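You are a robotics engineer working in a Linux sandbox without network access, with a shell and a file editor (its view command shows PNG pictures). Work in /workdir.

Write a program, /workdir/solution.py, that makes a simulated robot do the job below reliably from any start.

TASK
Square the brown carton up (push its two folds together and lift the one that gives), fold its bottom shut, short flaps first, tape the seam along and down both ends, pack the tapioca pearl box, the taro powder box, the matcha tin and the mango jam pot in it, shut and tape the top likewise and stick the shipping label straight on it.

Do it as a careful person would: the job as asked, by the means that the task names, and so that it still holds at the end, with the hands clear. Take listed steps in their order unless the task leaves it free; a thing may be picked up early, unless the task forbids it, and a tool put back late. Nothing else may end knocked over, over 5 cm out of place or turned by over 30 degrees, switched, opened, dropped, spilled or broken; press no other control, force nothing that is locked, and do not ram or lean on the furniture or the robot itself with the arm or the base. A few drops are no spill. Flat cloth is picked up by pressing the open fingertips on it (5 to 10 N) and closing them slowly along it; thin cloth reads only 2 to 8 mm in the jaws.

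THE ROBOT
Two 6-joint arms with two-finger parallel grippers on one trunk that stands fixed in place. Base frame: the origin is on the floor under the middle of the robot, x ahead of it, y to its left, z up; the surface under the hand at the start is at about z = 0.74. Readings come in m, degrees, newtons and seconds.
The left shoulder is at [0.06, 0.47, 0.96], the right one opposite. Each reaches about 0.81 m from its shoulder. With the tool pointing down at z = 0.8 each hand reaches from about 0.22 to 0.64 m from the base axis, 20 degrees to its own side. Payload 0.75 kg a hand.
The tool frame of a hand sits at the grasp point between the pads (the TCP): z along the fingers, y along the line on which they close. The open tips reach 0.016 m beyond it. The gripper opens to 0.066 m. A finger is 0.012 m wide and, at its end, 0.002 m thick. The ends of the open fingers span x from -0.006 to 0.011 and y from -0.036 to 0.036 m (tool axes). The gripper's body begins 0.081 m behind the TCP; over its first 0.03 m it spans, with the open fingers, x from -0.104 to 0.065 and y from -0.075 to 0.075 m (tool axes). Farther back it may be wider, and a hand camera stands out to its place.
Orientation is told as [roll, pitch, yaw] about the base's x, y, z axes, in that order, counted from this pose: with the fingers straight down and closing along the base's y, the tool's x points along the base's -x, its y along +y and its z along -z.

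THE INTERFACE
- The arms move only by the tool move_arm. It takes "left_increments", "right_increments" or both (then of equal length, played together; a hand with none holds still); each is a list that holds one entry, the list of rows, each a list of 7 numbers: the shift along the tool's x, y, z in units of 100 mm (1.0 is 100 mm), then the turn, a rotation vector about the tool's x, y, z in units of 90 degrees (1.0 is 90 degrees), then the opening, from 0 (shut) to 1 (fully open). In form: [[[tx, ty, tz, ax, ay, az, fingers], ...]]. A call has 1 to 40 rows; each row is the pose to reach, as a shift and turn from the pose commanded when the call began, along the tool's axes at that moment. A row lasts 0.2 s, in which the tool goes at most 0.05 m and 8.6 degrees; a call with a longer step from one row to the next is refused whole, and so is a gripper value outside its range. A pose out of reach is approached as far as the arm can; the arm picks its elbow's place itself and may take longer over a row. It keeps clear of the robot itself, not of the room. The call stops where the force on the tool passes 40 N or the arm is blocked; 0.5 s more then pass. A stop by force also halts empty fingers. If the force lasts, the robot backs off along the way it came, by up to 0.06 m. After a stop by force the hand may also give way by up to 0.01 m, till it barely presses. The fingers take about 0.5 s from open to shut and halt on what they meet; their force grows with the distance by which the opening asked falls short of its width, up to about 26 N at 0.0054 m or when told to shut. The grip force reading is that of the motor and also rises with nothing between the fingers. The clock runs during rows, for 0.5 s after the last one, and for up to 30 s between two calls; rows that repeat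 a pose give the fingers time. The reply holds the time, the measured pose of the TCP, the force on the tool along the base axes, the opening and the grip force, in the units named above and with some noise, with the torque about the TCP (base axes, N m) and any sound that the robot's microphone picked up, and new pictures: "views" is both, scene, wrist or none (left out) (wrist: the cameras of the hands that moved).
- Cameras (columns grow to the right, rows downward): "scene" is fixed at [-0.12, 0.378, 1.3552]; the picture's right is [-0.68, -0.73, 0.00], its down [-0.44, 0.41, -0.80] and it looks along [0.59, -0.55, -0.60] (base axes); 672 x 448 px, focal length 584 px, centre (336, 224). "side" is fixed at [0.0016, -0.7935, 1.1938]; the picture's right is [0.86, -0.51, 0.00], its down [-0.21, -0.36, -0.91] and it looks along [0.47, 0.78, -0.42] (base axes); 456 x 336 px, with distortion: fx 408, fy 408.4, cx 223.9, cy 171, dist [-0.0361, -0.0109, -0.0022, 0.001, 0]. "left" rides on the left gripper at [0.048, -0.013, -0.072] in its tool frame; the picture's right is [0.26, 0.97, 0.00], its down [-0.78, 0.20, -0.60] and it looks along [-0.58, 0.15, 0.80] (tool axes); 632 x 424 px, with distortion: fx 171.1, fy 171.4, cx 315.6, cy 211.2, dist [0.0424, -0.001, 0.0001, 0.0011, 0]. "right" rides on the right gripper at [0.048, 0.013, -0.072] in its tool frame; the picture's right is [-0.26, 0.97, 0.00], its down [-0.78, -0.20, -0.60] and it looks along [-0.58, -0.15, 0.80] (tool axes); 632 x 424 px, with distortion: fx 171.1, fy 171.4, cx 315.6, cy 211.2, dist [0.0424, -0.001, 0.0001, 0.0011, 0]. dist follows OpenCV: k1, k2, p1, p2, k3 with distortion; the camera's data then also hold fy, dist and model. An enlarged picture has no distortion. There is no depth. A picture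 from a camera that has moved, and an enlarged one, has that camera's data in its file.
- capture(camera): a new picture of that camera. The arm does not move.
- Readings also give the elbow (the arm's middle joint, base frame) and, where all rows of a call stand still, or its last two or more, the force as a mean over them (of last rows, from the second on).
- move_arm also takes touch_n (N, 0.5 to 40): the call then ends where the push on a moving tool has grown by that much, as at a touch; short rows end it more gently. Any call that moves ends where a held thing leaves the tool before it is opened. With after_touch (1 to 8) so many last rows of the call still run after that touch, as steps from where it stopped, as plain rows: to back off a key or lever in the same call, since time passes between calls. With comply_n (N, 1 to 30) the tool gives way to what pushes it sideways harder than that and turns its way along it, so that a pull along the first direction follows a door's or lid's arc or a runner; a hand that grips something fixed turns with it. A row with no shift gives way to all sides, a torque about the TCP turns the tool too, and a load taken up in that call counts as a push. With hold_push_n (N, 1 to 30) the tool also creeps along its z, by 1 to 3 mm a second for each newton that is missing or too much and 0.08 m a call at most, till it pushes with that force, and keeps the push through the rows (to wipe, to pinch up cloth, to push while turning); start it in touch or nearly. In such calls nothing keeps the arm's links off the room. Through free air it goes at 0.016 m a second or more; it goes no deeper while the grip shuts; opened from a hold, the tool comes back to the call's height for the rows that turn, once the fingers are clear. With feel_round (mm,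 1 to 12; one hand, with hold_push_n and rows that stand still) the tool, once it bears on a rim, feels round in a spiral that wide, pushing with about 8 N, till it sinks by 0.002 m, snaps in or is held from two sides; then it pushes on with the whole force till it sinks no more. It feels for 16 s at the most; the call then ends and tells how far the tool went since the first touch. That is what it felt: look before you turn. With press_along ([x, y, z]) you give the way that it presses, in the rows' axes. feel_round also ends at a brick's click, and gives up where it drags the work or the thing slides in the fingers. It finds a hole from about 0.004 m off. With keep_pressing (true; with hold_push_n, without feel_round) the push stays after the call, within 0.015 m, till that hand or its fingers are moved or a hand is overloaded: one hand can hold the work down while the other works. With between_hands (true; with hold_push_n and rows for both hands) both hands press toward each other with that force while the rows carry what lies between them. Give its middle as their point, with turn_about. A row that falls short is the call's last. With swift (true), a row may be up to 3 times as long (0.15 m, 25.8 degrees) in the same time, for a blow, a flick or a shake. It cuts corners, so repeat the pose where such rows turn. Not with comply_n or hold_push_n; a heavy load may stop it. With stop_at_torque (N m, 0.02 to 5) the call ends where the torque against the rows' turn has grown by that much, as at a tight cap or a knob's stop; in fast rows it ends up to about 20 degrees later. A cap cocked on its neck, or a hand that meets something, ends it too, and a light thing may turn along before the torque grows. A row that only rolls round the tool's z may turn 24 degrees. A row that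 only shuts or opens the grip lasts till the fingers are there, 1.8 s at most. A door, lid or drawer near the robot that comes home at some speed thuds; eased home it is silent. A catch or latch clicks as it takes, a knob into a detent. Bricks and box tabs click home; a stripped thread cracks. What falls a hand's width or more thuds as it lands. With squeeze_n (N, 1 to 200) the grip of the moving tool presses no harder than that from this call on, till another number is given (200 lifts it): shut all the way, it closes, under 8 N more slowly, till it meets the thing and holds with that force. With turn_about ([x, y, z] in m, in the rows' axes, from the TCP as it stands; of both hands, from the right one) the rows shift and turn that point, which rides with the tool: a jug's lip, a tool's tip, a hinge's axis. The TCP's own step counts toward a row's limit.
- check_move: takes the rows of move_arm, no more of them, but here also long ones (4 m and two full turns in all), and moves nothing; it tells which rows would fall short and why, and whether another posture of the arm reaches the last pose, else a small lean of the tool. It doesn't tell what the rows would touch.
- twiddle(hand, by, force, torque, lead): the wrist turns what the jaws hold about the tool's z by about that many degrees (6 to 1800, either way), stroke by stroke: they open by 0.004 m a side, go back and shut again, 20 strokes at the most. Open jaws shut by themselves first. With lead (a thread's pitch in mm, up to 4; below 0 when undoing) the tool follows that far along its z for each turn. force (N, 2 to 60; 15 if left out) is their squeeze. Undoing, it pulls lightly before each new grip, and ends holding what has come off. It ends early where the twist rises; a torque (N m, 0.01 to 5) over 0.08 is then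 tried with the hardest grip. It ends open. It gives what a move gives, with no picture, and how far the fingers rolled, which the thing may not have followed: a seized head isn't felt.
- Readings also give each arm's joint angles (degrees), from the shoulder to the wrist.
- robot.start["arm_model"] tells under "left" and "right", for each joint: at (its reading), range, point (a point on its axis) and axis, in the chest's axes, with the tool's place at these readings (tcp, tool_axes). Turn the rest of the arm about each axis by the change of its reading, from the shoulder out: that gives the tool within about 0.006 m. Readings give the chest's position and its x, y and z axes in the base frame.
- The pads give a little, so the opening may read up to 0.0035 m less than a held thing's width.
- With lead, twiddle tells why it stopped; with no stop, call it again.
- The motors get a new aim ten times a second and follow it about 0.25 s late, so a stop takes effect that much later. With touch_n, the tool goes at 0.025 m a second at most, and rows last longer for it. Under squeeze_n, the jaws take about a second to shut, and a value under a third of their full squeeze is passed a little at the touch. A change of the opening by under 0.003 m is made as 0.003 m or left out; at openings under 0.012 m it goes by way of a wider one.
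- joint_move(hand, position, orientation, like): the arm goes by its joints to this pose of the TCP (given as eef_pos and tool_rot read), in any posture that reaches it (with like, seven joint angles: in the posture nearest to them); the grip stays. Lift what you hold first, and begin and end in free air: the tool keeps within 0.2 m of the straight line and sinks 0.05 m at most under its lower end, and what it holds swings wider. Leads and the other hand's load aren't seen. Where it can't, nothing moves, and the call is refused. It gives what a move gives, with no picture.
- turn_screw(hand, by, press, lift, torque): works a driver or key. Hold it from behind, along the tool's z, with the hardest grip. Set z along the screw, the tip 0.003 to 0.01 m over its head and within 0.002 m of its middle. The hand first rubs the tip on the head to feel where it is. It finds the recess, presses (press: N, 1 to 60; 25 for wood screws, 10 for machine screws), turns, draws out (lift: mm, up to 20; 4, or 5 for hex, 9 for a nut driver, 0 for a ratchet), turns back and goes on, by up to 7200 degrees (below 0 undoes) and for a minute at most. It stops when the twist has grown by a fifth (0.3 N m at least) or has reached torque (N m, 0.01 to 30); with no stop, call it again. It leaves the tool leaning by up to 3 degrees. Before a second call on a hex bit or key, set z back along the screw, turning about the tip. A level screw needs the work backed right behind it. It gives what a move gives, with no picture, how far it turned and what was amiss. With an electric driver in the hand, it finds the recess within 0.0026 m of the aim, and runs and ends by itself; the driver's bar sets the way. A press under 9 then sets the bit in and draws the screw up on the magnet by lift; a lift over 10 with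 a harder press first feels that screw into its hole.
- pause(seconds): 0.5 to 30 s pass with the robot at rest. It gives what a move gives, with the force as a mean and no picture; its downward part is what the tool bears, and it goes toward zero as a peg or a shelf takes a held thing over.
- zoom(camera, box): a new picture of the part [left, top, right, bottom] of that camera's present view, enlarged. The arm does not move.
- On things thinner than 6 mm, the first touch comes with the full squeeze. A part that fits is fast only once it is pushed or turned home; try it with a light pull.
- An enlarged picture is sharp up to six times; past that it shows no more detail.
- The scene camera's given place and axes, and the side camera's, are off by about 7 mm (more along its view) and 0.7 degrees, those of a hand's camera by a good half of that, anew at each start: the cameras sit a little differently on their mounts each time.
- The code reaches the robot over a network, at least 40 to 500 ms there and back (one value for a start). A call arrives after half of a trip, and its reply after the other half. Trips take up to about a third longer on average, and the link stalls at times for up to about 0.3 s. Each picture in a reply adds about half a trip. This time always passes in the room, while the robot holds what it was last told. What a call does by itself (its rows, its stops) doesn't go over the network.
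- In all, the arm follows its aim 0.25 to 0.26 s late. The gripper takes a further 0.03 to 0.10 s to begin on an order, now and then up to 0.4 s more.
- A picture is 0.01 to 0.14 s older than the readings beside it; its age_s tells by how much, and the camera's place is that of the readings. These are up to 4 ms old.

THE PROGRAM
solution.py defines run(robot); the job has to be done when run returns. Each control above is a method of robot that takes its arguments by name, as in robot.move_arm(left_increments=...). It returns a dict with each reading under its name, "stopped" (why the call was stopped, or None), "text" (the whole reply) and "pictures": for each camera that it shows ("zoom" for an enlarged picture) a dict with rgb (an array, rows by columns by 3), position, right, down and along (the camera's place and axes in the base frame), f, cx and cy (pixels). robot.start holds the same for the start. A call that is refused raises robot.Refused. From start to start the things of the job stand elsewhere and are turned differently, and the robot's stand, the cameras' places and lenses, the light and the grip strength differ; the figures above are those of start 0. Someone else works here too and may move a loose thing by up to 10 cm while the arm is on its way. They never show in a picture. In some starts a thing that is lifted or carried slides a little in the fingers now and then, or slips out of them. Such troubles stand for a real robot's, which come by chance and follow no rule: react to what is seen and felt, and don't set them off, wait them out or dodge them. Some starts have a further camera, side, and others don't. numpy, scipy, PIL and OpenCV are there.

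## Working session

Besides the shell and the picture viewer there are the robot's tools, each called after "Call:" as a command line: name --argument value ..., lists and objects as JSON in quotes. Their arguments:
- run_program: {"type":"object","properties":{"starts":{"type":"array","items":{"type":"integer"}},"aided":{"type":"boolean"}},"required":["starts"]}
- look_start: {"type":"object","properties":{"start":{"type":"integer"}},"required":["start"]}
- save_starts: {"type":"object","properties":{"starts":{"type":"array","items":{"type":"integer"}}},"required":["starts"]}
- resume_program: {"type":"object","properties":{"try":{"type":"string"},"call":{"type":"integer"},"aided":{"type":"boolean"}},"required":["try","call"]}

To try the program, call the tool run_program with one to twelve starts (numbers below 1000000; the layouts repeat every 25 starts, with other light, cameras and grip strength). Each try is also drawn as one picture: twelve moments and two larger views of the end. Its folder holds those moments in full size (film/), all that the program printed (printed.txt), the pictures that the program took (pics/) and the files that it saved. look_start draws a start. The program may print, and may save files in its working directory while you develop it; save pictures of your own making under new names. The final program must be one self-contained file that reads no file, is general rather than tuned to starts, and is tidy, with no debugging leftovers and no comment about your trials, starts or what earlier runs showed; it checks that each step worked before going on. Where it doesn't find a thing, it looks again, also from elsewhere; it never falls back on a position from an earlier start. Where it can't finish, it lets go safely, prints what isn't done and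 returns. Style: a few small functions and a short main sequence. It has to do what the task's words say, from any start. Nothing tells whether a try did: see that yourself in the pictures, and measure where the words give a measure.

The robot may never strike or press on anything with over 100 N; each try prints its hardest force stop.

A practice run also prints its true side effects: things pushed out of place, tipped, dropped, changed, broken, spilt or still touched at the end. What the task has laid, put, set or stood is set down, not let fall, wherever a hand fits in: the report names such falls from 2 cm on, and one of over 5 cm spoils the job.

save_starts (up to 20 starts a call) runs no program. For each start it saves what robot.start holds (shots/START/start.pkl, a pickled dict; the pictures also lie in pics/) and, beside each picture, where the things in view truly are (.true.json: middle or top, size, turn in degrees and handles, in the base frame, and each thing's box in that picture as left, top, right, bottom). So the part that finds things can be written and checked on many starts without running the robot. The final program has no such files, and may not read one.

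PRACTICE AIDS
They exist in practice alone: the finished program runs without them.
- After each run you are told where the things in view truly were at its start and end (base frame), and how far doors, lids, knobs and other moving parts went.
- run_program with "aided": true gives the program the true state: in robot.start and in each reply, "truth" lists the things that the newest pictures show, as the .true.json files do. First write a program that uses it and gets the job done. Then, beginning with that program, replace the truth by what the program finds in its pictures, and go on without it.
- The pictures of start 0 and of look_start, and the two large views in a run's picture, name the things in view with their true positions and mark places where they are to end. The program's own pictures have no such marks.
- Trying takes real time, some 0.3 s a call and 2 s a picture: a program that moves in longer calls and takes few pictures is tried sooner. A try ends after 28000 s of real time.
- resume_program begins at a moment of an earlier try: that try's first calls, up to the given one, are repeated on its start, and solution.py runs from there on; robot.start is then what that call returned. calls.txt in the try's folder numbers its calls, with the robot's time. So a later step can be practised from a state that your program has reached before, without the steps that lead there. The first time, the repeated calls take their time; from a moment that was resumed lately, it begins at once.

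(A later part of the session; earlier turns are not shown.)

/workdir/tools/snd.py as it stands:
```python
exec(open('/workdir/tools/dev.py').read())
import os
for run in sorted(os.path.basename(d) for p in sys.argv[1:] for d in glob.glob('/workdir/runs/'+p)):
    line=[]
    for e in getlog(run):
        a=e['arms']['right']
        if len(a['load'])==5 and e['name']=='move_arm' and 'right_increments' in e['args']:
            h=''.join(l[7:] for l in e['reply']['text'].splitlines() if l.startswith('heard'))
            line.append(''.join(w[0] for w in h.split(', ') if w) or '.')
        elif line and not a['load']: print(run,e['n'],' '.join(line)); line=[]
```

```bash
cd /workdir && wc -l src/*.py solution.py && ls runs | tail -12 && cat tools/mk.sh exp/all.py && cat src/i_main.py src/z_dev.py
```

```text
   367 src/a_motion.py
   212 src/b_camera.py
   126 src/c_model.py
   147 src/c_search.py
   241 src/d_square.py
   108 src/e_flaps.py
   134 src/f_goods.py
   154 src/g_tape.py
    55 src/h_label.py
   157 src/i_main.py
    80 src/z_dev.py
  1782 solution.py
  3563 total
096_start17
096_start5
096_start8
097_start2
098_start0
098_start1
098_start17
098_start2
098_start4
098_start8
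099_start4
100_start4
#!/bin/bash
cd /workdir; cat src/[a-y]_*.py src/z_dev.py "$@" > solution.py; python3 -m py_compile solution.py
def main(rig): steps(rig)


# ---------------------------------------------------------------- the job

def back_off(rig, arms):
    """Put back what is in a hand, open the fingers and lift the hands clear."""
    for arm in arms:
        arm.push = 0 * Z
    for arm in arms[::-1]:
        with suppress(Failed, rig.robot.Refused):
            if arm.source and arm.width > 0.015:
                put(rig, arm, *arm.source, way=[0.1 * Z])
        arm.unload()
        pos, rot = arm.pose()
        clear = pos + 0.06 * unit(Z - rot[:, 2])
        for goal in (pos, clear, vec(*clear[:2], max(clear[2], 0.97))):
            with suppress(Failed, rig.robot.Refused):
                rig.go(arm, goal, grip=min(1, arm.width / OPEN + 0.2) if goal is pos else None, step=0.015)


def attempt(rig, step, *arguments, arms=None):
    """If the step fails, these arms (or both) back off and look round, and it is tried again."""
    for tries_left in (2, 1, 0):
        try:
            return step(rig, *arguments)
        except (Failed, rig.robot.Refused) as trouble:
            rig.note('RETRY', trouble)
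            back_off(rig, arms or rig.arms)
            if not tries_left:
                raise
            if rig.spare is not None:
                look_round(rig, arms or rig.arms)


def make_room(rig):
    """Move the tape gun and the goods out of the way, and choose where to open the carton."""
    if not rig.places['tape gun'].near(GUN_REST, 0.025, 12):
        slide_gun(rig, GUN_REST)
    flat, goal = rig.places['carton'], opening_place(rig)
    swept = [box(place.at(0, -0.085, 0), place.axes, (0.285, 0.42, 0.2))
             for place in (flat.toward(goal, t) for t in (0.4, 0.7, 1))]
    clear_way(rig, swept + [box(goal.at(0, 0.1, 0), goal.axes, (0.285, 0.09, 0.2)),
                            box((0.45, -0.25, TABLE), np.eye(3), (0.6, 0.51, 0.2))])
    rig.places['opening'] = goal
    rig.note('goal', goal.numbers())


def open_carton(rig):
    flat = drag_flat(rig, rig.places['opening'])
    push_folds(rig, flat)


def stand_sleeve(rig):
    model = carton_model('lying', rig.places['carton'], 55)
    lying = find_carton(rig, model, rig.arms)
    angle = model.numbers[3] + 10
    corner = WORK.at(*(0.06 * X - slant(angle))) + ROOMY
    stand_up(rig, lying, upper_edge(angle), HEIGHT + 2 * FLAP, Place(corner, WORK.yaw - 90))
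    rig.places['carton'] = Place(WORK.centre + ROOMY, WORK.yaw)


def square_up(rig):
    angle = 62
    for _ in range(3):
        model = carton_model('on its flaps', rig.places['carton'], angle)
        place = find_carton(rig, model, rig.arms)
        if abs(model.numbers[3] - 90) < 5:
            return
        overbend(rig, rim_of(place, 'on its flaps'), model.numbers[3])
        rig.places['carton'], angle = WORK, 90
    raise Failed('the carton does not stay square')


def centre(rig, stance, top, goal=WORK):
    """Bring the open carton to its place. Gives its rim."""
    for _ in range(3):
        place = find_carton(rig, carton_model(stance, rig.places['carton'], top=top), rig.arms)
        if place.near(goal, 0.012, 3):
            break
        slide(rig, rim_of(place, stance), rim_of(goal, stance))
        rig.places['carton'] = goal
    return rim_of(place, stance)


def fold_short(rig, stance):
    fold_short_flaps(rig, centre(rig, stance, STRAIGHT), 128 if stance == 'upright' else 138)


def seal(rig, stance):
    """Fold the long flaps and tape them; the right hand ends with the gun."""
    fresh = stance not in rig.creased
    if fresh:
        rim = centre(rig, stance, SHORT_FOLDED)
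        hold_short_flaps(rig, rim)
        rig.creased.add(stance)
    else:
        rim = rim_of(find_carton(rig, carton_model(stance, rig.places['carton'], top=AJAR), rig.arms), stance)
    fold_long_flaps(rig, rim, fresh)
    place = find_carton(rig, carton_model(stance, rig.places['carton'], top=SHUT), [rig.right])
    top = rim_of(place, stance).shifted(0, 0, CARD)
    attempt(rig, take_gun, top, arms=[rig.right])
    if not any(lay_tape(rig, top, force) for force in (4.5, 6, 7)):
        raise Failed('the tape does not stick')
    lift_off(rig, rig.left, 0.06)


def rest_gun(rig):
    put_gun_down(rig, GUN_REST)


def return_gun(rig):
    put_gun_down(rig, rig.places['home of the gun'])


def lay_on_end(rig):
    place = find_carton(rig, carton_model('on its flaps', rig.places['carton'], top=SHUT), rig.arms)
    rig.places['carton'] = tip_over(rig, rim_of(place, 'on its flaps').shifted(0, 0, CARD))


def stand_carton(rig):
    lying = find_carton(rig, carton_model('on its end', rig.places['carton']), rig.arms)
    stand_up(rig, lying, vec(-0.129, 0, 0.2452), 0.1825, PACK.shifted(0.1217, 0, 0))
    rig.places['carton'] = PACK


def pack_goods(rig):
    centre(rig, 'upright', STRAIGHT, PACK)
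    for name in GOODS:
        if name not in rig.packed:
            attempt(rig, pack, name)


def label_place(rig):
    """On the left long flap, beside the seam."""
    place = find_carton(rig, carton_model('upright', rig.places['carton'], top=SHUT), rig.arms)
    return rim_of(place, 'upright').shifted(0, 0.041, CARD)


def stick_label(rig):
    goal = label_place(rig)
    label = locate(rig, 'label', [look(rig, rig.left)]).shifted(0, 0, LABEL_HEIGHT)
    azimuth = max(range(-20, 21, 4), key=lambda azimuth: min(
        margin(rig.left.joints_for(*pose[:2])) - abs(azimuth) / 4
        for pose in label_poses(label, PEEL, azimuth, 72) + label_poses(goal, LAY, azimuth, 66)))
    rig.note('azimuth', azimuth)
    take_label(rig, label_poses(label, PEEL, azimuth, 72))
    lay_label(rig, goal, label_poses(goal, LAY, azimuth, 66))
    goal = label_place(rig)
    model = label_model(goal)
    if not agrees(rig, model, 0.5) or not spot(model.numbers).near(spot(goal.numbers()), 0.03, 6):
        raise Failed('the label is not straight on the carton')


STEPS = [(survey,), (make_room,), (open_carton,), (stand_sleeve,), (square_up,),
         (fold_short, 'on its flaps'), (seal, 'on its flaps'), (rest_gun,),
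         (lay_on_end,), (stand_carton,), (pack_goods,),
         (fold_short, 'upright'), (seal, 'upright'), (return_gun,), (stick_label,)]


# ---- DEV
import pickle, traceback, os, time, copy
np.set_printoptions(precision=3, suppress=True, linewidth=200)
LOG=[]; _out=[]; TRUTH={}; MARKS=[]; FINDS=[]
def log(*a): _out.append(' '.join(str(v) for v in a))
_call=Rig.call
def _note(r):
    for t in r.get('truth') or []: TRUTH[t['name'].replace('brown carton ','')]=t
def _devcall(self,name,**k):
    self.n+=1
    try: r=_call(self,name,**k)
    except self.robot.Refused as e: log(f'[{self.n}] REFUSED',name,str(e)[:150]); raise
    _note(r)
    LOG.append(dict(n=self.n,name=name,args=k,reply={a:b for a,b in r.items() if a!='pictures'},arms={a.side:dict(a.__dict__) for a in self.arms}))
    if r.get('stopped'): log(f'[{self.n}] STOP',r['stopped'][:110],'<',' '.join(f.name for f in traceback.extract_stack()[-6:-1]))
    for l in r['text'].split('\n'):
        if ':' not in l or any(w in l for w in('sound','heard','short','held','left the')):
            if name not in('zoom','capture') and l!=r.get('stopped') and set(l[7:].split(', '))!={'rip'}: log(f'[{self.n}] TEXT',l[:160])
    return r
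Rig.call=_devcall
Rig.note=lambda s,*a:log(f'[{s.n}]',*(f'{v.numbers.round(1)} share {v.share:.2f}' if isinstance(v,Model) else v for v in a))
def show(rig,tag,*arms):
    for a in arms:
        p,R=a.pose()
        log(f'[{rig.n}] {tag} {a.side[0]}',np.round(p,3),'err',np.round((p-a.aim[0])*1e3).astype(int),np.round(np.degrees(rotvec(R@a.aim[1].T)),1),'F',a.force,'w',a.width,'q',np.round(a.q).astype(int))
def flaps():
    return ' '.join(''.join(w[0] for w in k.split())+f"={t['now']:.0f}" for k,t in sorted(TRUTH.items()) if 'now' in t and min(abs(t['now']),abs(t['now']-90))>2.5 and k not in('left wall','back wall'))
def angles(tag=""): log('   ',tag,flaps(),'| C',TRUTH['brown carton']['centre'],TRUTH['brown carton']['yaw'],TRUTH['brown carton']['tilt'])
def snap(rig,cam='scene'): return rig.call('capture',camera=cam)
def truth_of(name):
    T=TRUTH
    if name=='carton':
        f=vec(*T['brown carton']['centre'])
        if f[2]<.75: return vec(*f[:2]*1e3,T['brown carton']['yaw']+90)
        c=(f+vec(*T['back wall']['centre']))/2; return vec(*c[:2]*1e3,T['brown carton']['yaw'])
    if name=='tape gun': t=T['red tape gun']; return vec(*(vec(*t['handles'][0])+.0054*level(t['yaw']))[:2]*1e3,t['yaw'])
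    if name=='label': t=T['shipping label']; return vec(*vec(*t['centre'][:2])*1e3,t['yaw']+90)
    t=T[name]; return vec(*vec(*t['centre'][:2])*1e3,t['yaw'] if 'box' in name else 0)
_find=find
def find(rig,name,model,yaws,views,arms):
    n0=model.numbers.copy(); t0=time.process_time(); k0=rig.n
    try: return _find(rig,name,model,yaws,views,arms)
    finally:
        try: e=model.numbers[:3]-truth_of(name); e[2]=wrap(e[2],180); e=e.round(1)
        except Exception: e=''
        log(f'[{rig.n}] {name[:6]}',*model.numbers[:4].round().astype(int),'sh %.2f'%model.share,'e',*(np.round(e).astype(int) if len(e) else ''),flaps() if name=='carton' else '','TOUR' if rig.n>k0 else '')
def mark(rig,k):
    MARKS.append((k,rig.n,copy.deepcopy(({a.side:a.__dict__ for a in rig.arms},{key:v for key,v in rig.__dict__.items() if key not in('robot','left','right','arms','move')},TRUTH))))
def resume(rig,run,k):
    marks=pickle.load(open(f'/workdir/runs/{run}/marks.pkl','rb')); MARKS.extend(m for m in marks if m[0]<k)
    _,n,(arms,rest,truth)=[m for m in marks if m[0]==k][0]
    for a in rig.arms: a.__dict__.update(arms[a.side])
    rig.__dict__.update(rest); TRUTH.update(truth)
def steps(rig,first=0,last=99):
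    for k,(step,*args) in enumerate(STEPS):
        if first<=k<=last:
            mark(rig,k); log(f'== {k} {step.__name__} at call {rig.n}'); (step(rig) if step is pack_goods else attempt(rig,step,*args))
    mark(rig,last+1); log(f'== end at call {rig.n}')
def run(robot):
    import sys,types
    m=sys.modules['devplace']=types.ModuleType('devplace'); m.Place=Place; Place.__module__='devplace'
    rig=Rig(robot); rig.n=0; _note(robot.start)
    try: main(rig)
    except Exception as e: log('FAIL',repr(e),' > '.join(f'{f.name}:{f.lineno}' for f in traceback.extract_tb(e.__traceback__)[3:]))
    finally:
        open('out.txt','w').write('\n'.join(_out)+'\n'); pickle.dump(LOG,open('log.pkl','wb')); pickle.dump(MARKS,open('marks.pkl','wb'))
def zoomat(rig,cam,P,half,pic=None):
    pic=pic or snap(rig,cam)['pictures'][cam]
    H,W=pic['rgb'].shape[:2]; u,v=project(pic,P); hv=half*H/W
    l=np.clip(u-half,0,W-2*half); t=np.clip(v-hv,0,H-2*hv)
    rig.call('zoom',camera=cam,box=[int(x) for x in(l,t,l+2*half,t+2*hv)]); return pic
def watch(rig,cam='scene'):
    move=rig.move
    def m(paths,**k):
        r=move(paths,**k); snap(rig,cam)
        log(f'[{rig.n}]',sys._getframe(1).f_code.co_name[:12],truth_of('carton').round(),flaps(),'|',*(f"{a.side[0]}{np.round((a.pose()[0]-a.aim[0])*1e3).astype(int)}" for a in paths)); return r
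    rig.move=m
import sys
```

Call:
run_program --starts '[0,1,5,8,17,15]' --aided true

```text
start 0: the program ran to its end; ended at 1504 s after 671 calls; force stops 0; side effects: none; picture: runs/101_start0/film.png
truly, at the start (base frame, m): brown carton middle [0.405, -0.149, 0.742], turned -87.0 degrees; tapioca pearl box middle [0.348, 0.185, 0.76], turned 176.0 degrees; brown carton inside top [0.361, -0.152, 0.828], turned -87.0 degrees; taro powder box middle [0.477, 0.175, 0.758], turned 81.0 degrees; matcha tin middle [0.469, 0.061, 0.76], turned -174.0 degrees; mango jam pot middle [0.37, 0.072, 0.76], turned -117.0 degrees; shipping label middle [0.625, 0.129, 0.815], turned -71.0 degrees; brown carton left wall middle [0.403, -0.114, 0.749], turned to 2.0 degrees (shut 90.0, open 0.0); brown carton front bottom flap middle [0.312, -0.155, 0.742], turned to 0.0 degrees (shut 90.0, open 0.0); brown carton left bottom flap middle [0.313, -0.119, 0.749], turned to 0.0 degrees (shut 90.0, open 0.0); brown carton back wall middle [0.415, -0.319, 0.752], turned to 178.0 degrees (shut 90.0, open 0.0); brown carton back bottom flap middle [0.322, -0.324, 0.752], turned to 0.0 degrees (shut 90.0, open 0.0); brown carton left top flap middle [0.493, -0.109, 0.749], turned to 0.0 degrees (shut 90.0, open 0.0); brown carton front top flap middle [0.499, -0.144, 0.742], turned to 0.0 degrees (shut 90.0, open 0.0); brown carton right wall middle [0.417, -0.354, 0.745], turned to 2.0 degrees (shut 90.0, open 0.0); brown carton right bottom flap middle [0.327, -0.359, 0.745], turned to -0.0 degrees (shut 90.0, open 0.0)
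truly, at the end (base frame, m): brown carton middle [0.41, -0.088, 0.792], turned -41.0 degrees; tapioca pearl box middle [0.423, -0.161, 0.767], turned -43.0 degrees; brown carton inside top [0.353, -0.153, 0.748], turned -41.0 degrees; taro powder box middle [0.366, -0.217, 0.765], turned 137.0 degrees; matcha tin middle [0.342, -0.081, 0.768], turned 160.0 degrees; mango jam pot middle [0.283, -0.142, 0.768], turned -32.0 degrees; shipping label middle [0.379, -0.12, 0.845], turned -134.0 degrees; brown carton right top flap middle [0.412, -0.205, 0.839], turned to 90.0 degrees (shut 90.0, open 0.0); brown carton back top flap middle [0.325, -0.186, 0.843], turned to 90.1 degrees (shut 90.0, open 0.0); brown carton right wall middle [0.444, -0.234, 0.792], turned to 89.5 degrees (shut 90.0, open 0.0); brown carton back wall middle [0.296, -0.219, 0.792], turned to 90.5 degrees (shut 90.0, open 0.0); red tape gun middle [0.483, -0.554, 0.769], turned 12.0 degrees; brown carton front top flap middle [0.381, -0.12, 0.843], turned to 90.3 degrees (shut 90.0, open 0.0); brown carton right bottom flap middle [0.412, -0.205, 0.745], turned to 89.7 degrees (shut 90.0, open 0.0); brown carton left top flap middle [0.294, -0.101, 0.839], turned to 90.0 degrees (shut 90.0, open 0.0); brown carton back bottom flap middle [0.325, -0.186, 0.742], turned to 90.0 degrees (shut 90.0, open 0.0)
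truly, parts that move: brown carton left wall turns from 90 (shut) to 0 (open) degrees: 2 at the start, 2 to 135 on the way, 89.5 at the end; brown carton front bottom flap turns from 90 (shut) to 0 (open) degrees: 0 at the start, -6 to 90.5 on the way, 90 at the end; brown carton left bottom flap turns from 90 (shut) to 0 (open) degrees: 0 at the start, -0.7 to 141.4 on the way, 89.7 at the end; brown carton back wall turns from 90 (shut) to 0 (open) degrees: 178 at the start, 45 to 178 on the way, 90.5 at the end; brown carton back bottom flap turns from 90 (shut) to 0 (open) degrees: 0 at the start, -3.4 to 90.5 on the way, 90 at the end; brown carton left top flap turns from 90 (shut) to 0 (open) degrees: 0 at the start, 0 to 125.4 on the way, 90 at the end; brown carton front top flap turns from 90 (shut) to 0 (open) degrees: 0 at the start, -3 to 90.3 on the way, 90.3 at the end; brown carton right wall turns from 90 (shut) to 0 (open) degrees: 2 at the start, 2 to 135 on the way, 89.5 at the end

start 1: the program ran to its end; ended at 1544 s after 660 calls; force stops 1, the hardest at 40 N; side effects: none; picture: runs/101_start1/film.png
truly, at the start (base frame, m): brown carton middle [0.435, -0.125, 0.742], turned -62.0 degrees; tapioca pearl box middle [0.321, 0.245, 0.76], turned -9.0 degrees; brown carton inside top [0.395, -0.146, 0.828], turned -62.0 degrees; taro powder box middle [0.352, 0.101, 0.758], turned 67.0 degrees; matcha tin middle [0.465, 0.144, 0.76], turned 144.0 degrees; mango jam pot middle [0.601, 0.278, 0.76], turned 63.0 degrees; shipping label middle [0.59, 0.153, 0.815], turned -123.0 degrees; label feeder middle [0.611, 0.139, 0.777], turned -123.0 degrees; brown carton left bottom flap middle [0.339, -0.136, 0.749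], turned to 0.0 degrees (shut 90.0, open 0.0); brown carton front bottom flap middle [0.352, -0.169, 0.742], turned to 0.0 degrees (shut 90.0, open 0.0); brown carton left wall middle [0.418, -0.094, 0.749], turned to 2.0 degrees (shut 90.0, open 0.0); brown carton left top flap middle [0.498, -0.051, 0.749], turned to 0.0 degrees (shut 90.0, open 0.0); brown carton front top flap middle [0.518, -0.08, 0.742], turned to 0.0 degrees (shut 90.0, open 0.0); brown carton back bottom flap middle [0.432, -0.319, 0.752], turned to 0.0 degrees (shut 90.0, open 0.0); brown carton back wall middle [0.515, -0.274, 0.752], turned to 178.0 degrees (shut 90.0, open 0.0); brown carton right bottom flap middle [0.452, -0.348, 0.745], turned to -0.0 degrees (shut 90.0, open 0.0)
truly, at the end (base frame, m): brown carton middle [0.399, -0.09, 0.792], turned -35.0 degrees; tapioca pearl box middle [0.419, -0.158, 0.767], turned 145.0 degrees; brown carton inside top [0.349, -0.161, 0.748], turned -35.0 degrees; taro powder box middle [0.372, -0.225, 0.765], turned -35.0 degrees; matcha tin middle [0.328, -0.09, 0.768], turned -112.0 degrees; mango jam pot middle [0.275, -0.157, 0.768], turned -129.0 degrees; shipping label middle [0.373, -0.13, 0.845], turned -126.0 degrees; brown carton right top flap middle [0.414, -0.207, 0.839], turned to 90.0 degrees (shut 90.0, open 0.0); brown carton back top flap middle [0.325, -0.198, 0.843], turned to 90.0 degrees (shut 90.0, open 0.0); brown carton back wall middle [0.301, -0.233, 0.792], turned to 90.5 degrees (shut 90.0, open 0.0); brown carton right wall middle [0.45, -0.232, 0.792], turned to 89.5 degrees (shut 90.0, open 0.0); red tape gun middle [0.517, -0.503, 0.769], turned 26.0 degrees; brown carton front top flap middle [0.374,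 -0.126, 0.843], turned to 90.3 degrees (shut 90.0, open 0.0); brown carton left top flap middle [0.286, -0.116, 0.839], turned to 90.0 degrees (shut 90.0, open 0.0); brown carton back bottom flap middle [0.325, -0.198, 0.742], turned to 90.0 degrees (shut 90.0, open 0.0); label feeder middle [0.611, 0.139, 0.777], turned -123.0 degrees
truly, parts that move: brown carton left bottom flap turns from 90 (shut) to 0 (open) degrees: 0 at the start, 0 to 138.7 on the way, 89.7 at the end; brown carton front bottom flap turns from 90 (shut) to 0 (open) degrees: 0 at the start, -4.7 to 90.4 on the way, 90 at the end; brown carton left wall turns from 90 (shut) to 0 (open) degrees: 2 at the start, 2 to 135 on the way, 89.5 at the end; brown carton left top flap turns from 90 (shut) to 0 (open) degrees: 0 at the start, -0.8 to 125.4 on the way, 90 at the end; brown carton front top flap turns from 90 (shut) to 0 (open) degrees: 0 at the start, -4 to 90.3 on the way, 90.3 at the end; brown carton back bottom flap turns from 90 (shut) to 0 (open) degrees: 0 at the start, -4.8 to 90.4 on the way, 90 at the end; brown carton back wall turns from 90 (shut) to 0 (open) degrees: 178 at the start, 45 to 178 on the way, 90.5 at the end; brown carton right bottom flap turns from 90 (shut) to 0 (open) degrees: -0 at the start, -1.7 to 141.6 on the way, 89.7 at the end

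start 5: the program ran to its end; ended at 1373 s after 609 calls; force stops 0; side effects: none; picture: runs/101_start5/film.png
truly, at the start (base frame, m): brown carton middle [0.414, -0.086, 0.742], turned -77.0 degrees; tapioca pearl box middle [0.298, 0.167, 0.76], turned -92.0 degrees; brown carton inside top [0.371, -0.096, 0.828], turned -77.0 degrees; taro powder box middle [0.33, 0.341, 0.758], turned 78.0 degrees; matcha tin middle [0.393, 0.105, 0.76], turned 157.0 degrees; mango jam pot middle [0.487, 0.375, 0.76], turned 149.0 degrees; shipping label middle [0.547, 0.207, 0.815], turned -83.0 degrees; brown carton left bottom flap middle [0.318, -0.072, 0.749], turned to 0.0 degrees (shut 90.0, open 0.0); brown carton front bottom flap middle [0.323, -0.107, 0.742], turned to 0.0 degrees (shut 90.0, open 0.0); brown carton left wall middle [0.406, -0.052, 0.749], turned to 2.0 degrees (shut 90.0, open 0.0); label feeder middle [0.573, 0.21, 0.777], turned -83.0 degrees; brown carton back bottom flap middle [0.361, -0.273, 0.752], turned to 0.0 degrees (shut 90.0, open 0.0); brown carton left top flap middle [0.494, -0.031, 0.749], turned to 0.0 degrees (shut 90.0, open 0.0); brown carton front top flap middle [0.505, -0.065, 0.742], turned to 0.0 degrees (shut 90.0, open 0.0); brown carton back wall middle [0.452, -0.251, 0.752], turned to 178.0 degrees (shut 90.0, open 0.0); brown carton right bottom flap middle [0.372, -0.306, 0.745], turned to -0.0 degrees (shut 90.0, open 0.0)
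truly, at the end (base frame, m): brown carton middle [0.401, -0.084, 0.792], turned -40.0 degrees; tapioca pearl box middle [0.415, -0.162, 0.767], turned 138.0 degrees; brown carton inside top [0.346, -0.151, 0.748], turned -40.0 degrees; taro powder box middle [0.362, -0.22, 0.765], turned 138.0 degrees; matcha tin middle [0.331, -0.081, 0.768], turned -106.0 degrees; mango jam pot middle [0.278, -0.144, 0.768], turned -103.0 degrees; shipping label middle [0.373, -0.119, 0.845], turned -131.0 degrees; brown carton right top flap middle [0.407, -0.202, 0.839], turned to 90.0 degrees (shut 90.0, open 0.0); red tape gun middle [0.445, -0.49, 0.769], turned 27.0 degrees; brown carton back top flap middle [0.319, -0.186, 0.843], turned to 90.0 degrees (shut 90.0, open 0.0); brown carton right wall middle [0.44, -0.23, 0.792], turned to 89.4 degrees (shut 90.0, open 0.0); brown carton back wall middle [0.292, -0.219, 0.792], turned to 90.6 degrees (shut 90.0, open 0.0); label feeder middle [0.572, 0.21, 0.777], turned -84.0 degrees; brown carton front top flap middle [0.374, -0.118, 0.843], turned to 90.3 degrees (shut 90.0, open 0.0); brown carton right bottom flap middle [0.407, -0.202, 0.745], turned to 89.7 degrees (shut 90.0, open 0.0); brown carton left top flap middle [0.286, -0.102, 0.839], turned to 90.0 degrees (shut 90.0, open 0.0)
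truly, parts that move: brown carton left bottom flap turns from 90 (shut) to 0 (open) degrees: 0 at the start, 0 to 141.8 on the way, 89.7 at the end; brown carton front bottom flap turns from 90 (shut) to 0 (open) degrees: 0 at the start, -6.7 to 90.3 on the way, 90 at the end; brown carton left wall turns from 90 (shut) to 0 (open) degrees: 2 at the start, 2 to 135 on the way, 89.4 at the end; brown carton back bottom flap turns from 90 (shut) to 0 (open) degrees: 0 at the start, -4.4 to 90.3 on the way, 90 at the end; brown carton left top flap turns from 90 (shut) to 0 (open) degrees: 0 at the start, 0 to 125.4 on the way, 90 at the end; brown carton front top flap turns from 90 (shut) to 0 (open) degrees: 0 at the start, -3.5 to 90.3 on the way, 90.3 at the end; brown carton back wall turns from 90 (shut) to 0 (open) degrees: 178 at the start, 45 to 178 on the way, 90.6 at the end; brown carton right bottom flap turns from 90 (shut) to 0 (open) degrees: -0 at the start, -3.4 to 133.1 on the way, 89.7 at the end

start 8: the program ran to its end; ended at 1598 s after 698 calls; force stops 0; side effects: none; picture: runs/101_start8/film.png
truly, at the start (base frame, m): brown carton middle [0.518, -0.234, 0.742], turned -94.0 degrees; tapioca pearl box middle [0.445, 0.026, 0.76], turned 144.0 degrees; brown carton inside top [0.474, -0.231, 0.828], turned -94.0 degrees; taro powder box middle [0.309, 0.053, 0.758], turned -179.0 degrees; matcha tin middle [0.618, -0.057, 0.76], turned -35.0 degrees; mango jam pot middle [0.396, 0.203, 0.76], turned -12.0 degrees; shipping label middle [0.601, 0.072, 0.815], turned -69.0 degrees; brown carton left bottom flap middle [0.431, -0.193, 0.749], turned to 0.0 degrees (shut 90.0, open 0.0); brown carton front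 bottom flap middle [0.425, -0.227, 0.742], turned to 0.0 degrees (shut 90.0, open 0.0); label feeder middle [0.625, 0.082, 0.777], turned -69.0 degrees; brown carton back bottom flap middle [0.412, -0.397, 0.752], turned to 0.0 degrees (shut 90.0, open 0.0); brown carton left wall middle [0.521, -0.199, 0.749], turned to 2.0 degrees (shut 90.0, open 0.0); brown carton back wall middle [0.505, -0.404, 0.752], turned to 178.0 degrees (shut 90.0, open 0.0); brown carton left top flap middle [0.611, -0.206, 0.749], turned to 0.0 degrees (shut 90.0, open 0.0); brown carton front top flap middle [0.612, -0.242, 0.742], turned to 0.0 degrees (shut 90.0, open 0.0); brown carton back top flap middle [0.599, -0.411, 0.752], turned to 0.0 degrees (shut 90.0, open 0.0)
truly, at the end (base frame, m): brown carton middle [0.408, -0.077, 0.792], turned -37.0 degrees; tapioca pearl box middle [0.428, -0.152, 0.767], turned -39.0 degrees; brown carton inside top [0.356, -0.146, 0.748], turned -37.0 degrees; taro powder box middle [0.376, -0.215, 0.765], turned 140.0 degrees; matcha tin middle [0.341, -0.078, 0.768], turned 98.0 degrees; mango jam pot middle [0.289, -0.144, 0.768], turned 170.0 degrees; shipping label middle [0.381, -0.115, 0.845], turned -130.0 degrees; brown carton right top flap middle [0.419, -0.196, 0.839], turned to 90.0 degrees (shut 90.0, open 0.0); brown carton back top flap middle [0.332, -0.183, 0.843], turned to 90.1 degrees (shut 90.0, open 0.0); brown carton back wall middle [0.306, -0.217, 0.792], turned to 91.3 degrees (shut 90.0, open 0.0); brown carton right wall middle [0.454, -0.222, 0.792], turned to 88.7 degrees (shut 90.0, open 0.0); red tape gun middle [0.425, -0.617, 0.769], turned 11.0 degrees; brown carton front top flap middle [0.382, -0.112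, 0.843], turned to 90.3 degrees (shut 90.0, open 0.0); brown carton left top flap middle [0.295, -0.099, 0.839], turned to 90.0 degrees (shut 90.0, open 0.0); brown carton back bottom flap middle [0.332, -0.183, 0.742], turned to 90.0 degrees (shut 90.0, open 0.0); label feeder middle [0.625, 0.082, 0.777], turned -69.0 degrees
truly, parts that move: brown carton left bottom flap turns from 90 (shut) to 0 (open) degrees: 0 at the start, -0.1 to 141.1 on the way, 89.7 at the end; brown carton front bottom flap turns from 90 (shut) to 0 (open) degrees: 0 at the start, -7.3 to 90.3 on the way, 90 at the end; brown carton back bottom flap turns from 90 (shut) to 0 (open) degrees: 0 at the start, -4.7 to 90.3 on the way, 90 at the end; brown carton left wall turns from 90 (shut) to 0 (open) degrees: 2 at the start, 2 to 135 on the way, 88.7 at the end; brown carton back wall turns from 90 (shut) to 0 (open) degrees: 178 at the start, 45 to 178 on the way, 91.3 at the end; brown carton left top flap turns from 90 (shut) to 0 (open) degrees: 0 at the start, 0 to 125.4 on the way, 90 at the end; brown carton front top flap turns from 90 (shut) to 0 (open) degrees: 0 at the start, -4.9 to 90.3 on the way, 90.3 at the end; brown carton back top flap turns from 90 (shut) to 0 (open) degrees: 0 at the start, -8.3 to 90.3 on the way, 90.1 at the end

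start 17: the program ran to its end; ended at 508 s after 211 calls; force stops 0; side effects: none; picture: runs/101_start17/film.png
truly, at the start (base frame, m): brown carton middle [0.505, -0.151, 0.742], turned -87.0 degrees; tapioca pearl box middle [0.399, 0.216, 0.76], turned 129.0 degrees; brown carton inside top [0.46, -0.153, 0.828], turned -87.0 degrees; taro powder box middle [0.538, 0.078, 0.758], turned 83.0 degrees; matcha tin middle [0.621, 0.297, 0.76], turned 153.0 degrees; mango jam pot middle [0.359, 0.091, 0.76], turned -119.0 degrees; shipping label middle [0.651, 0.131, 0.815], turned -66.0 degrees; brown carton left bottom flap middle [0.413, -0.121, 0.749], turned to 0.0 degrees (shut 90.0, open 0.0); brown carton front bottom flap middle [0.411, -0.156, 0.742], turned to 0.0 degrees (shut 90.0, open 0.0); brown carton left wall middle [0.503, -0.116, 0.749], turned to 2.0 degrees (shut 90.0, open 0.0); water globe middle [0.41, 0.84, 0.789], turned -90.0 degrees; brown carton back bottom flap middle [0.419, -0.326, 0.752], turned to 0.0 degrees (shut 90.0, open 0.0); brown carton back wall middle [0.513, -0.321, 0.752], turned to 178.0 degrees (shut 90.0, open 0.0); brown carton left top flap middle [0.593, -0.112, 0.749], turned to 0.0 degrees (shut 90.0, open 0.0); brown carton front top flap middle [0.598, -0.147, 0.742], turned to 0.0 degrees (shut 90.0, open 0.0); coffee cylinder middle [0.39, 0.955, 0.787], turned -90.0 degrees
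truly, at the end (base frame, m): brown carton middle [0.454, -0.121, 0.876], turned 142.0 degrees; tapioca pearl box middle [0.399, 0.216, 0.76], turned 129.0 degrees; brown carton inside top [0.4, -0.189, 0.921], turned 142.0 degrees; taro powder box middle [0.538, 0.078, 0.758], turned 83.0 degrees; matcha tin middle [0.621, 0.297, 0.76], turned 153.0 degrees; mango jam pot middle [0.359, 0.091, 0.76], turned -119.0 degrees; shipping label middle [0.651, 0.131, 0.815], turned -66.0 degrees; brown carton left bottom flap middle [0.469, -0.233, 0.966], turned to 0.4 degrees (shut 90.0, open 0.0); brown carton back bottom flap middle [0.296, -0.192, 0.97], turned to 0.8 degrees (shut 90.0, open 0.0); brown carton left wall middle [0.469, -0.233, 0.876], turned to 61.9 degrees (shut 90.0, open 0.0); brown carton back wall middle [0.296, -0.192, 0.876], turned to 118.1 degrees (shut 90.0, open 0.0); brown carton front bottom flap middle [0.454, -0.121, 0.97], turned to -0.0 degrees (shut 90.0, open 0.0); brown carton right bottom flap middle [0.28, -0.08, 0.966], turned to 0.0 degrees (shut 90.0, open 0.0); brown carton left top flap middle [0.469, -0.233, 0.787], turned to 0.0 degrees (shut 90.0, open 0.0); brown carton right wall middle [0.28, -0.081, 0.876], turned to 61.9 degrees (shut 90.0, open 0.0); brown carton back top flap middle [0.296, -0.192, 0.783], turned to -0.1 degrees (shut 90.0, open 0.0)
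truly, parts that move: brown carton left bottom flap turns from 90 (shut) to 0 (open) degrees: 0 at the start, 0 to 0.4 on the way, 0.4 at the end; brown carton front bottom flap turns from 90 (shut) to 0 (open) degrees: 0 at the start, -0.1 to 0.1 on the way, -0 at the end; brown carton left wall turns from 90 (shut) to 0 (open) degrees: 2 at the start, 2 to 109.7 on the way, 61.9 at the end; brown carton back bottom flap turns from 90 (shut) to 0 (open) degrees: 0 at the start, -4.3 to 0.8 on the way, 0.8 at the end; brown carton back wall turns from 90 (shut) to 0 (open) degrees: 178 at the start, 70.3 to 178 on the way, 118.1 at the end; brown carton left top flap turns from 90 (shut) to 0 (open) degrees: 0 at the start, 0 to 0 on the way, 0 at the end; brown carton front top flap turns from 90 (shut) to 0 (open) degrees: 0 at the start, 0 to 0.6 on the way, 0.6 at the end; brown carton back top flap turns from 90 (shut) to 0 (open) degrees: 0 at the start, -0.1 to 0 on the way, -0.1 at the end

start 15: the program ran to its end; ended at 1523 s after 645 calls; force stops 0; side effects: none; picture: runs/101_start15/film.png
truly, at the start (base frame, m): brown carton middle [0.43, -0.181, 0.742], turned -73.0 degrees; tapioca pearl box middle [0.554, 0.233, 0.76], turned 4.0 degrees; brown carton inside top [0.388, -0.194, 0.828], turned -73.0 degrees; taro powder box middle [0.365, 0.037, 0.758], turned 128.0 degrees; matcha tin middle [0.632, -0.084, 0.76], turned 42.0 degrees; mango jam pot middle [0.324, 0.145, 0.76], turned 70.0 degrees; shipping label middle [0.576, 0.063, 0.815], turned -80.0 degrees; brown carton left bottom flap middle [0.334, -0.173, 0.749], turned to 0.0 degrees (shut 90.0, open 0.0); brown carton left wall middle [0.42, -0.147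, 0.749], turned to 2.0 degrees (shut 90.0, open 0.0); brown carton front bottom flap middle [0.34, -0.208, 0.742], turned to 0.0 degrees (shut 90.0, open 0.0); brown carton left top flap middle [0.507, -0.122, 0.749], turned to 0.0 degrees (shut 90.0, open 0.0); brown carton front top flap middle [0.52, -0.154, 0.742], turned to 0.0 degrees (shut 90.0, open 0.0); brown carton back bottom flap middle [0.389, -0.371, 0.752], turned to 0.0 degrees (shut 90.0, open 0.0); brown carton back wall middle [0.479, -0.344, 0.752], turned to 178.0 degrees (shut 90.0, open 0.0); brown carton right bottom flap middle [0.403, -0.403, 0.745], turned to -0.0 degrees (shut 90.0, open 0.0); brown carton right wall middle [0.489, -0.378, 0.745], turned to 2.0 degrees (shut 90.0, open 0.0)
truly, at the end (base frame, m): brown carton middle [0.398, -0.084, 0.792], turned -36.0 degrees; tapioca pearl box middle [0.419, -0.159, 0.767], turned 141.0 degrees; brown carton inside top [0.346, -0.153, 0.748], turned -36.0 degrees; taro powder box middle [0.366, -0.22, 0.765], turned -38.0 degrees; matcha tin middle [0.336, -0.075, 0.768], turned -157.0 degrees; mango jam pot middle [0.28, -0.148, 0.768], turned -111.0 degrees; shipping label middle [0.37, -0.121, 0.845], turned -129.0 degrees; brown carton right top flap middle [0.41, -0.201, 0.839], turned to 90.0 degrees (shut 90.0, open 0.0); brown carton back top flap middle [0.321, -0.189, 0.843], turned to 90.0 degrees (shut 90.0, open 0.0); brown carton back wall middle [0.295, -0.224, 0.792], turned to 90.5 degrees (shut 90.0, open 0.0); brown carton right wall middle [0.444, -0.226, 0.792], turned to 89.5 degrees (shut 90.0, open 0.0); brown carton front top flap middle [0.372, -0.118, 0.843], turned to 90.3 degrees (shut 90.0, open 0.0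); red tape gun middle [0.534, -0.558, 0.769], turned 32.0 degrees; brown carton left top flap middle [0.283, -0.107, 0.839], turned to 90.0 degrees (shut 90.0, open 0.0); brown carton back bottom flap middle [0.321, -0.189, 0.742], turned to 90.0 degrees (shut 90.0, open 0.0); label feeder middle [0.601, 0.068, 0.777], turned -80.0 degrees
truly, parts that move: brown carton left bottom flap turns from 90 (shut) to 0 (open) degrees: 0 at the start, -1.1 to 141.8 on the way, 89.7 at the end; brown carton left wall turns from 90 (shut) to 0 (open) degrees: 2 at the start, 2 to 135 on the way, 89.5 at the end; brown carton front bottom flap turns from 90 (shut) to 0 (open) degrees: 0 at the start, -7.5 to 90.4 on the way, 90 at the end; brown carton left top flap turns from 90 (shut) to 0 (open) degrees: 0 at the start, 0 to 125.4 on the way, 90 at the end; brown carton front top flap turns from 90 (shut) to 0 (open) degrees: 0 at the start, -4.3 to 90.3 on the way, 90.3 at the end; brown carton back bottom flap turns from 90 (shut) to 0 (open) degrees: 0 at the start, -4.2 to 90.4 on the way, 90 at the end; brown carton back wall turns from 90 (shut) to 0 (open) degrees: 178 at the start, 45 to 178 on the way, 90.5 at the end; brown carton right bottom flap turns from 90 (shut) to 0 (open) degrees: -0 at the start, -4.6 to 133 on the way, 89.7 at the end
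```

```bash
cd /workdir && cat tools/brief.sh; tools/brief.sh 6 1; python3 tools/snd.py '101_*'
```

```text
#!/bin/bash
# brief.sh N [TAIL]: the unusual lines and the last lines of the last N runs
cd /workdir; for d in $(ls -dt runs/*/ | head -${1:-1} | sort -t_ -k1,1 -k2.6n); do echo "#### $d $(grep '^==' $d/out.txt | awk '{printf "%s@%s ",$2,$NF}')"; n=$(wc -l < $d/out.txt); awk -v n=$n -v t=${2:-3} '!/^==/ && (NR>n-t || /STOP|TEXT|REFUSED|FAIL|RETRY|rips|NOTE/)' $d/out.txt | cut -c1-200; done
#### runs/101_start0/ 0@0 1@48 2@58 3@107 4@121 5@154 6@182 7@255 8@263 9@289 10@302 11@517 12@562 13@629 14@637 end@671 
[254] TEXT heard: snap
[323] STOP stopped in row 1 (left hand): the held thing left the tool; the commanded pose is now the measured one < pack shift put travel move
[323] RETRY an arm was stopped
[626] TEXT heard: rip, snap, rip
[628] TEXT heard: snap
#### runs/101_start1/ 0@0 1@48 2@58 3@107 4@121 5@154 6@182 7@253 8@261 9@287 10@300 11@453 12@551 13@618 14@626 end@660 
[252] TEXT heard: snap
[484] STOP stopped in row 2 (right hand): the force on the tool passed its limit at 40 N (the readings are from after the < attempt fold_short fold_short_flaps fold_short_flap move
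[484] RETRY an arm was stopped
[617] TEXT heard: snap
#### runs/101_start5/ 0@0 1@48 2@58 3@107 4@121 5@154 6@182 7@255 8@263 9@289 10@302 11@455 12@500 13@567 14@575 end@609 
[254] TEXT heard: snap
[564] TEXT heard: rip, snap, rip
[566] TEXT heard: snap
#### runs/101_start8/ 0@0 1@48 2@88 3@137 4@151 5@194 6@232 7@305 8@313 9@339 10@352 11@544 12@589 13@656 14@664 end@698 
[304] TEXT heard: snap
[440] RETRY the matcha tin is not where it was
[653] TEXT heard: rip, snap, rip
[655] TEXT heard: snap
#### runs/101_start15/ 0@0 1@48 2@88 3@137 4@151 5@187 6@218 7@291 8@299 9@325 10@338 11@491 12@536 13@603 14@611 end@645 
[290] TEXT heard: snap
[600] TEXT heard: rip, snap, rip
[602] TEXT heard: snap
#### runs/101_start17/ 0@0 1@48 2@58 3@107 4@121 
[127] RETRY a pose is out of reach
[166] RETRY a pose is out of reach
[205] RETRY a pose is out of reach
FAIL Failed('a pose is out of reach') attempt:1569 > square_up:1613 > overbend:1043 > take_flaps:1026 > travel:324 > route:179
101_start0 259 . . . r r . r rrrr rrrr . . r . r . s . . .
101_start0 633 . . . r r . r rrrr rrrrrr . . r . rsr . s . . .
101_start1 257 . . . r r . r rrrr rrrr . . r . r . s . . .
101_start1 622 . . . r r . r rrrr rrrrr . . r . r . s . . .
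101_start15 295 . . . r r r . rrrrr rrrr . . r . r . s . . .
101_start15 607 . . . r r r . rrr rrrrrr . . r . rsr . s . . .
101_start5 259 . . . r r r r rrrr rrrrr . . r . r . s . . .
101_start5 571 . . . r r r . rrrr rrrr . . r . rsr . s . . .
101_start8 309 . . . r r r r rrr rrrrr . . r . r . s . . .
101_start8 660 . . . r r r . rrrr rrrrrr . . r . rsr . s . . .
```

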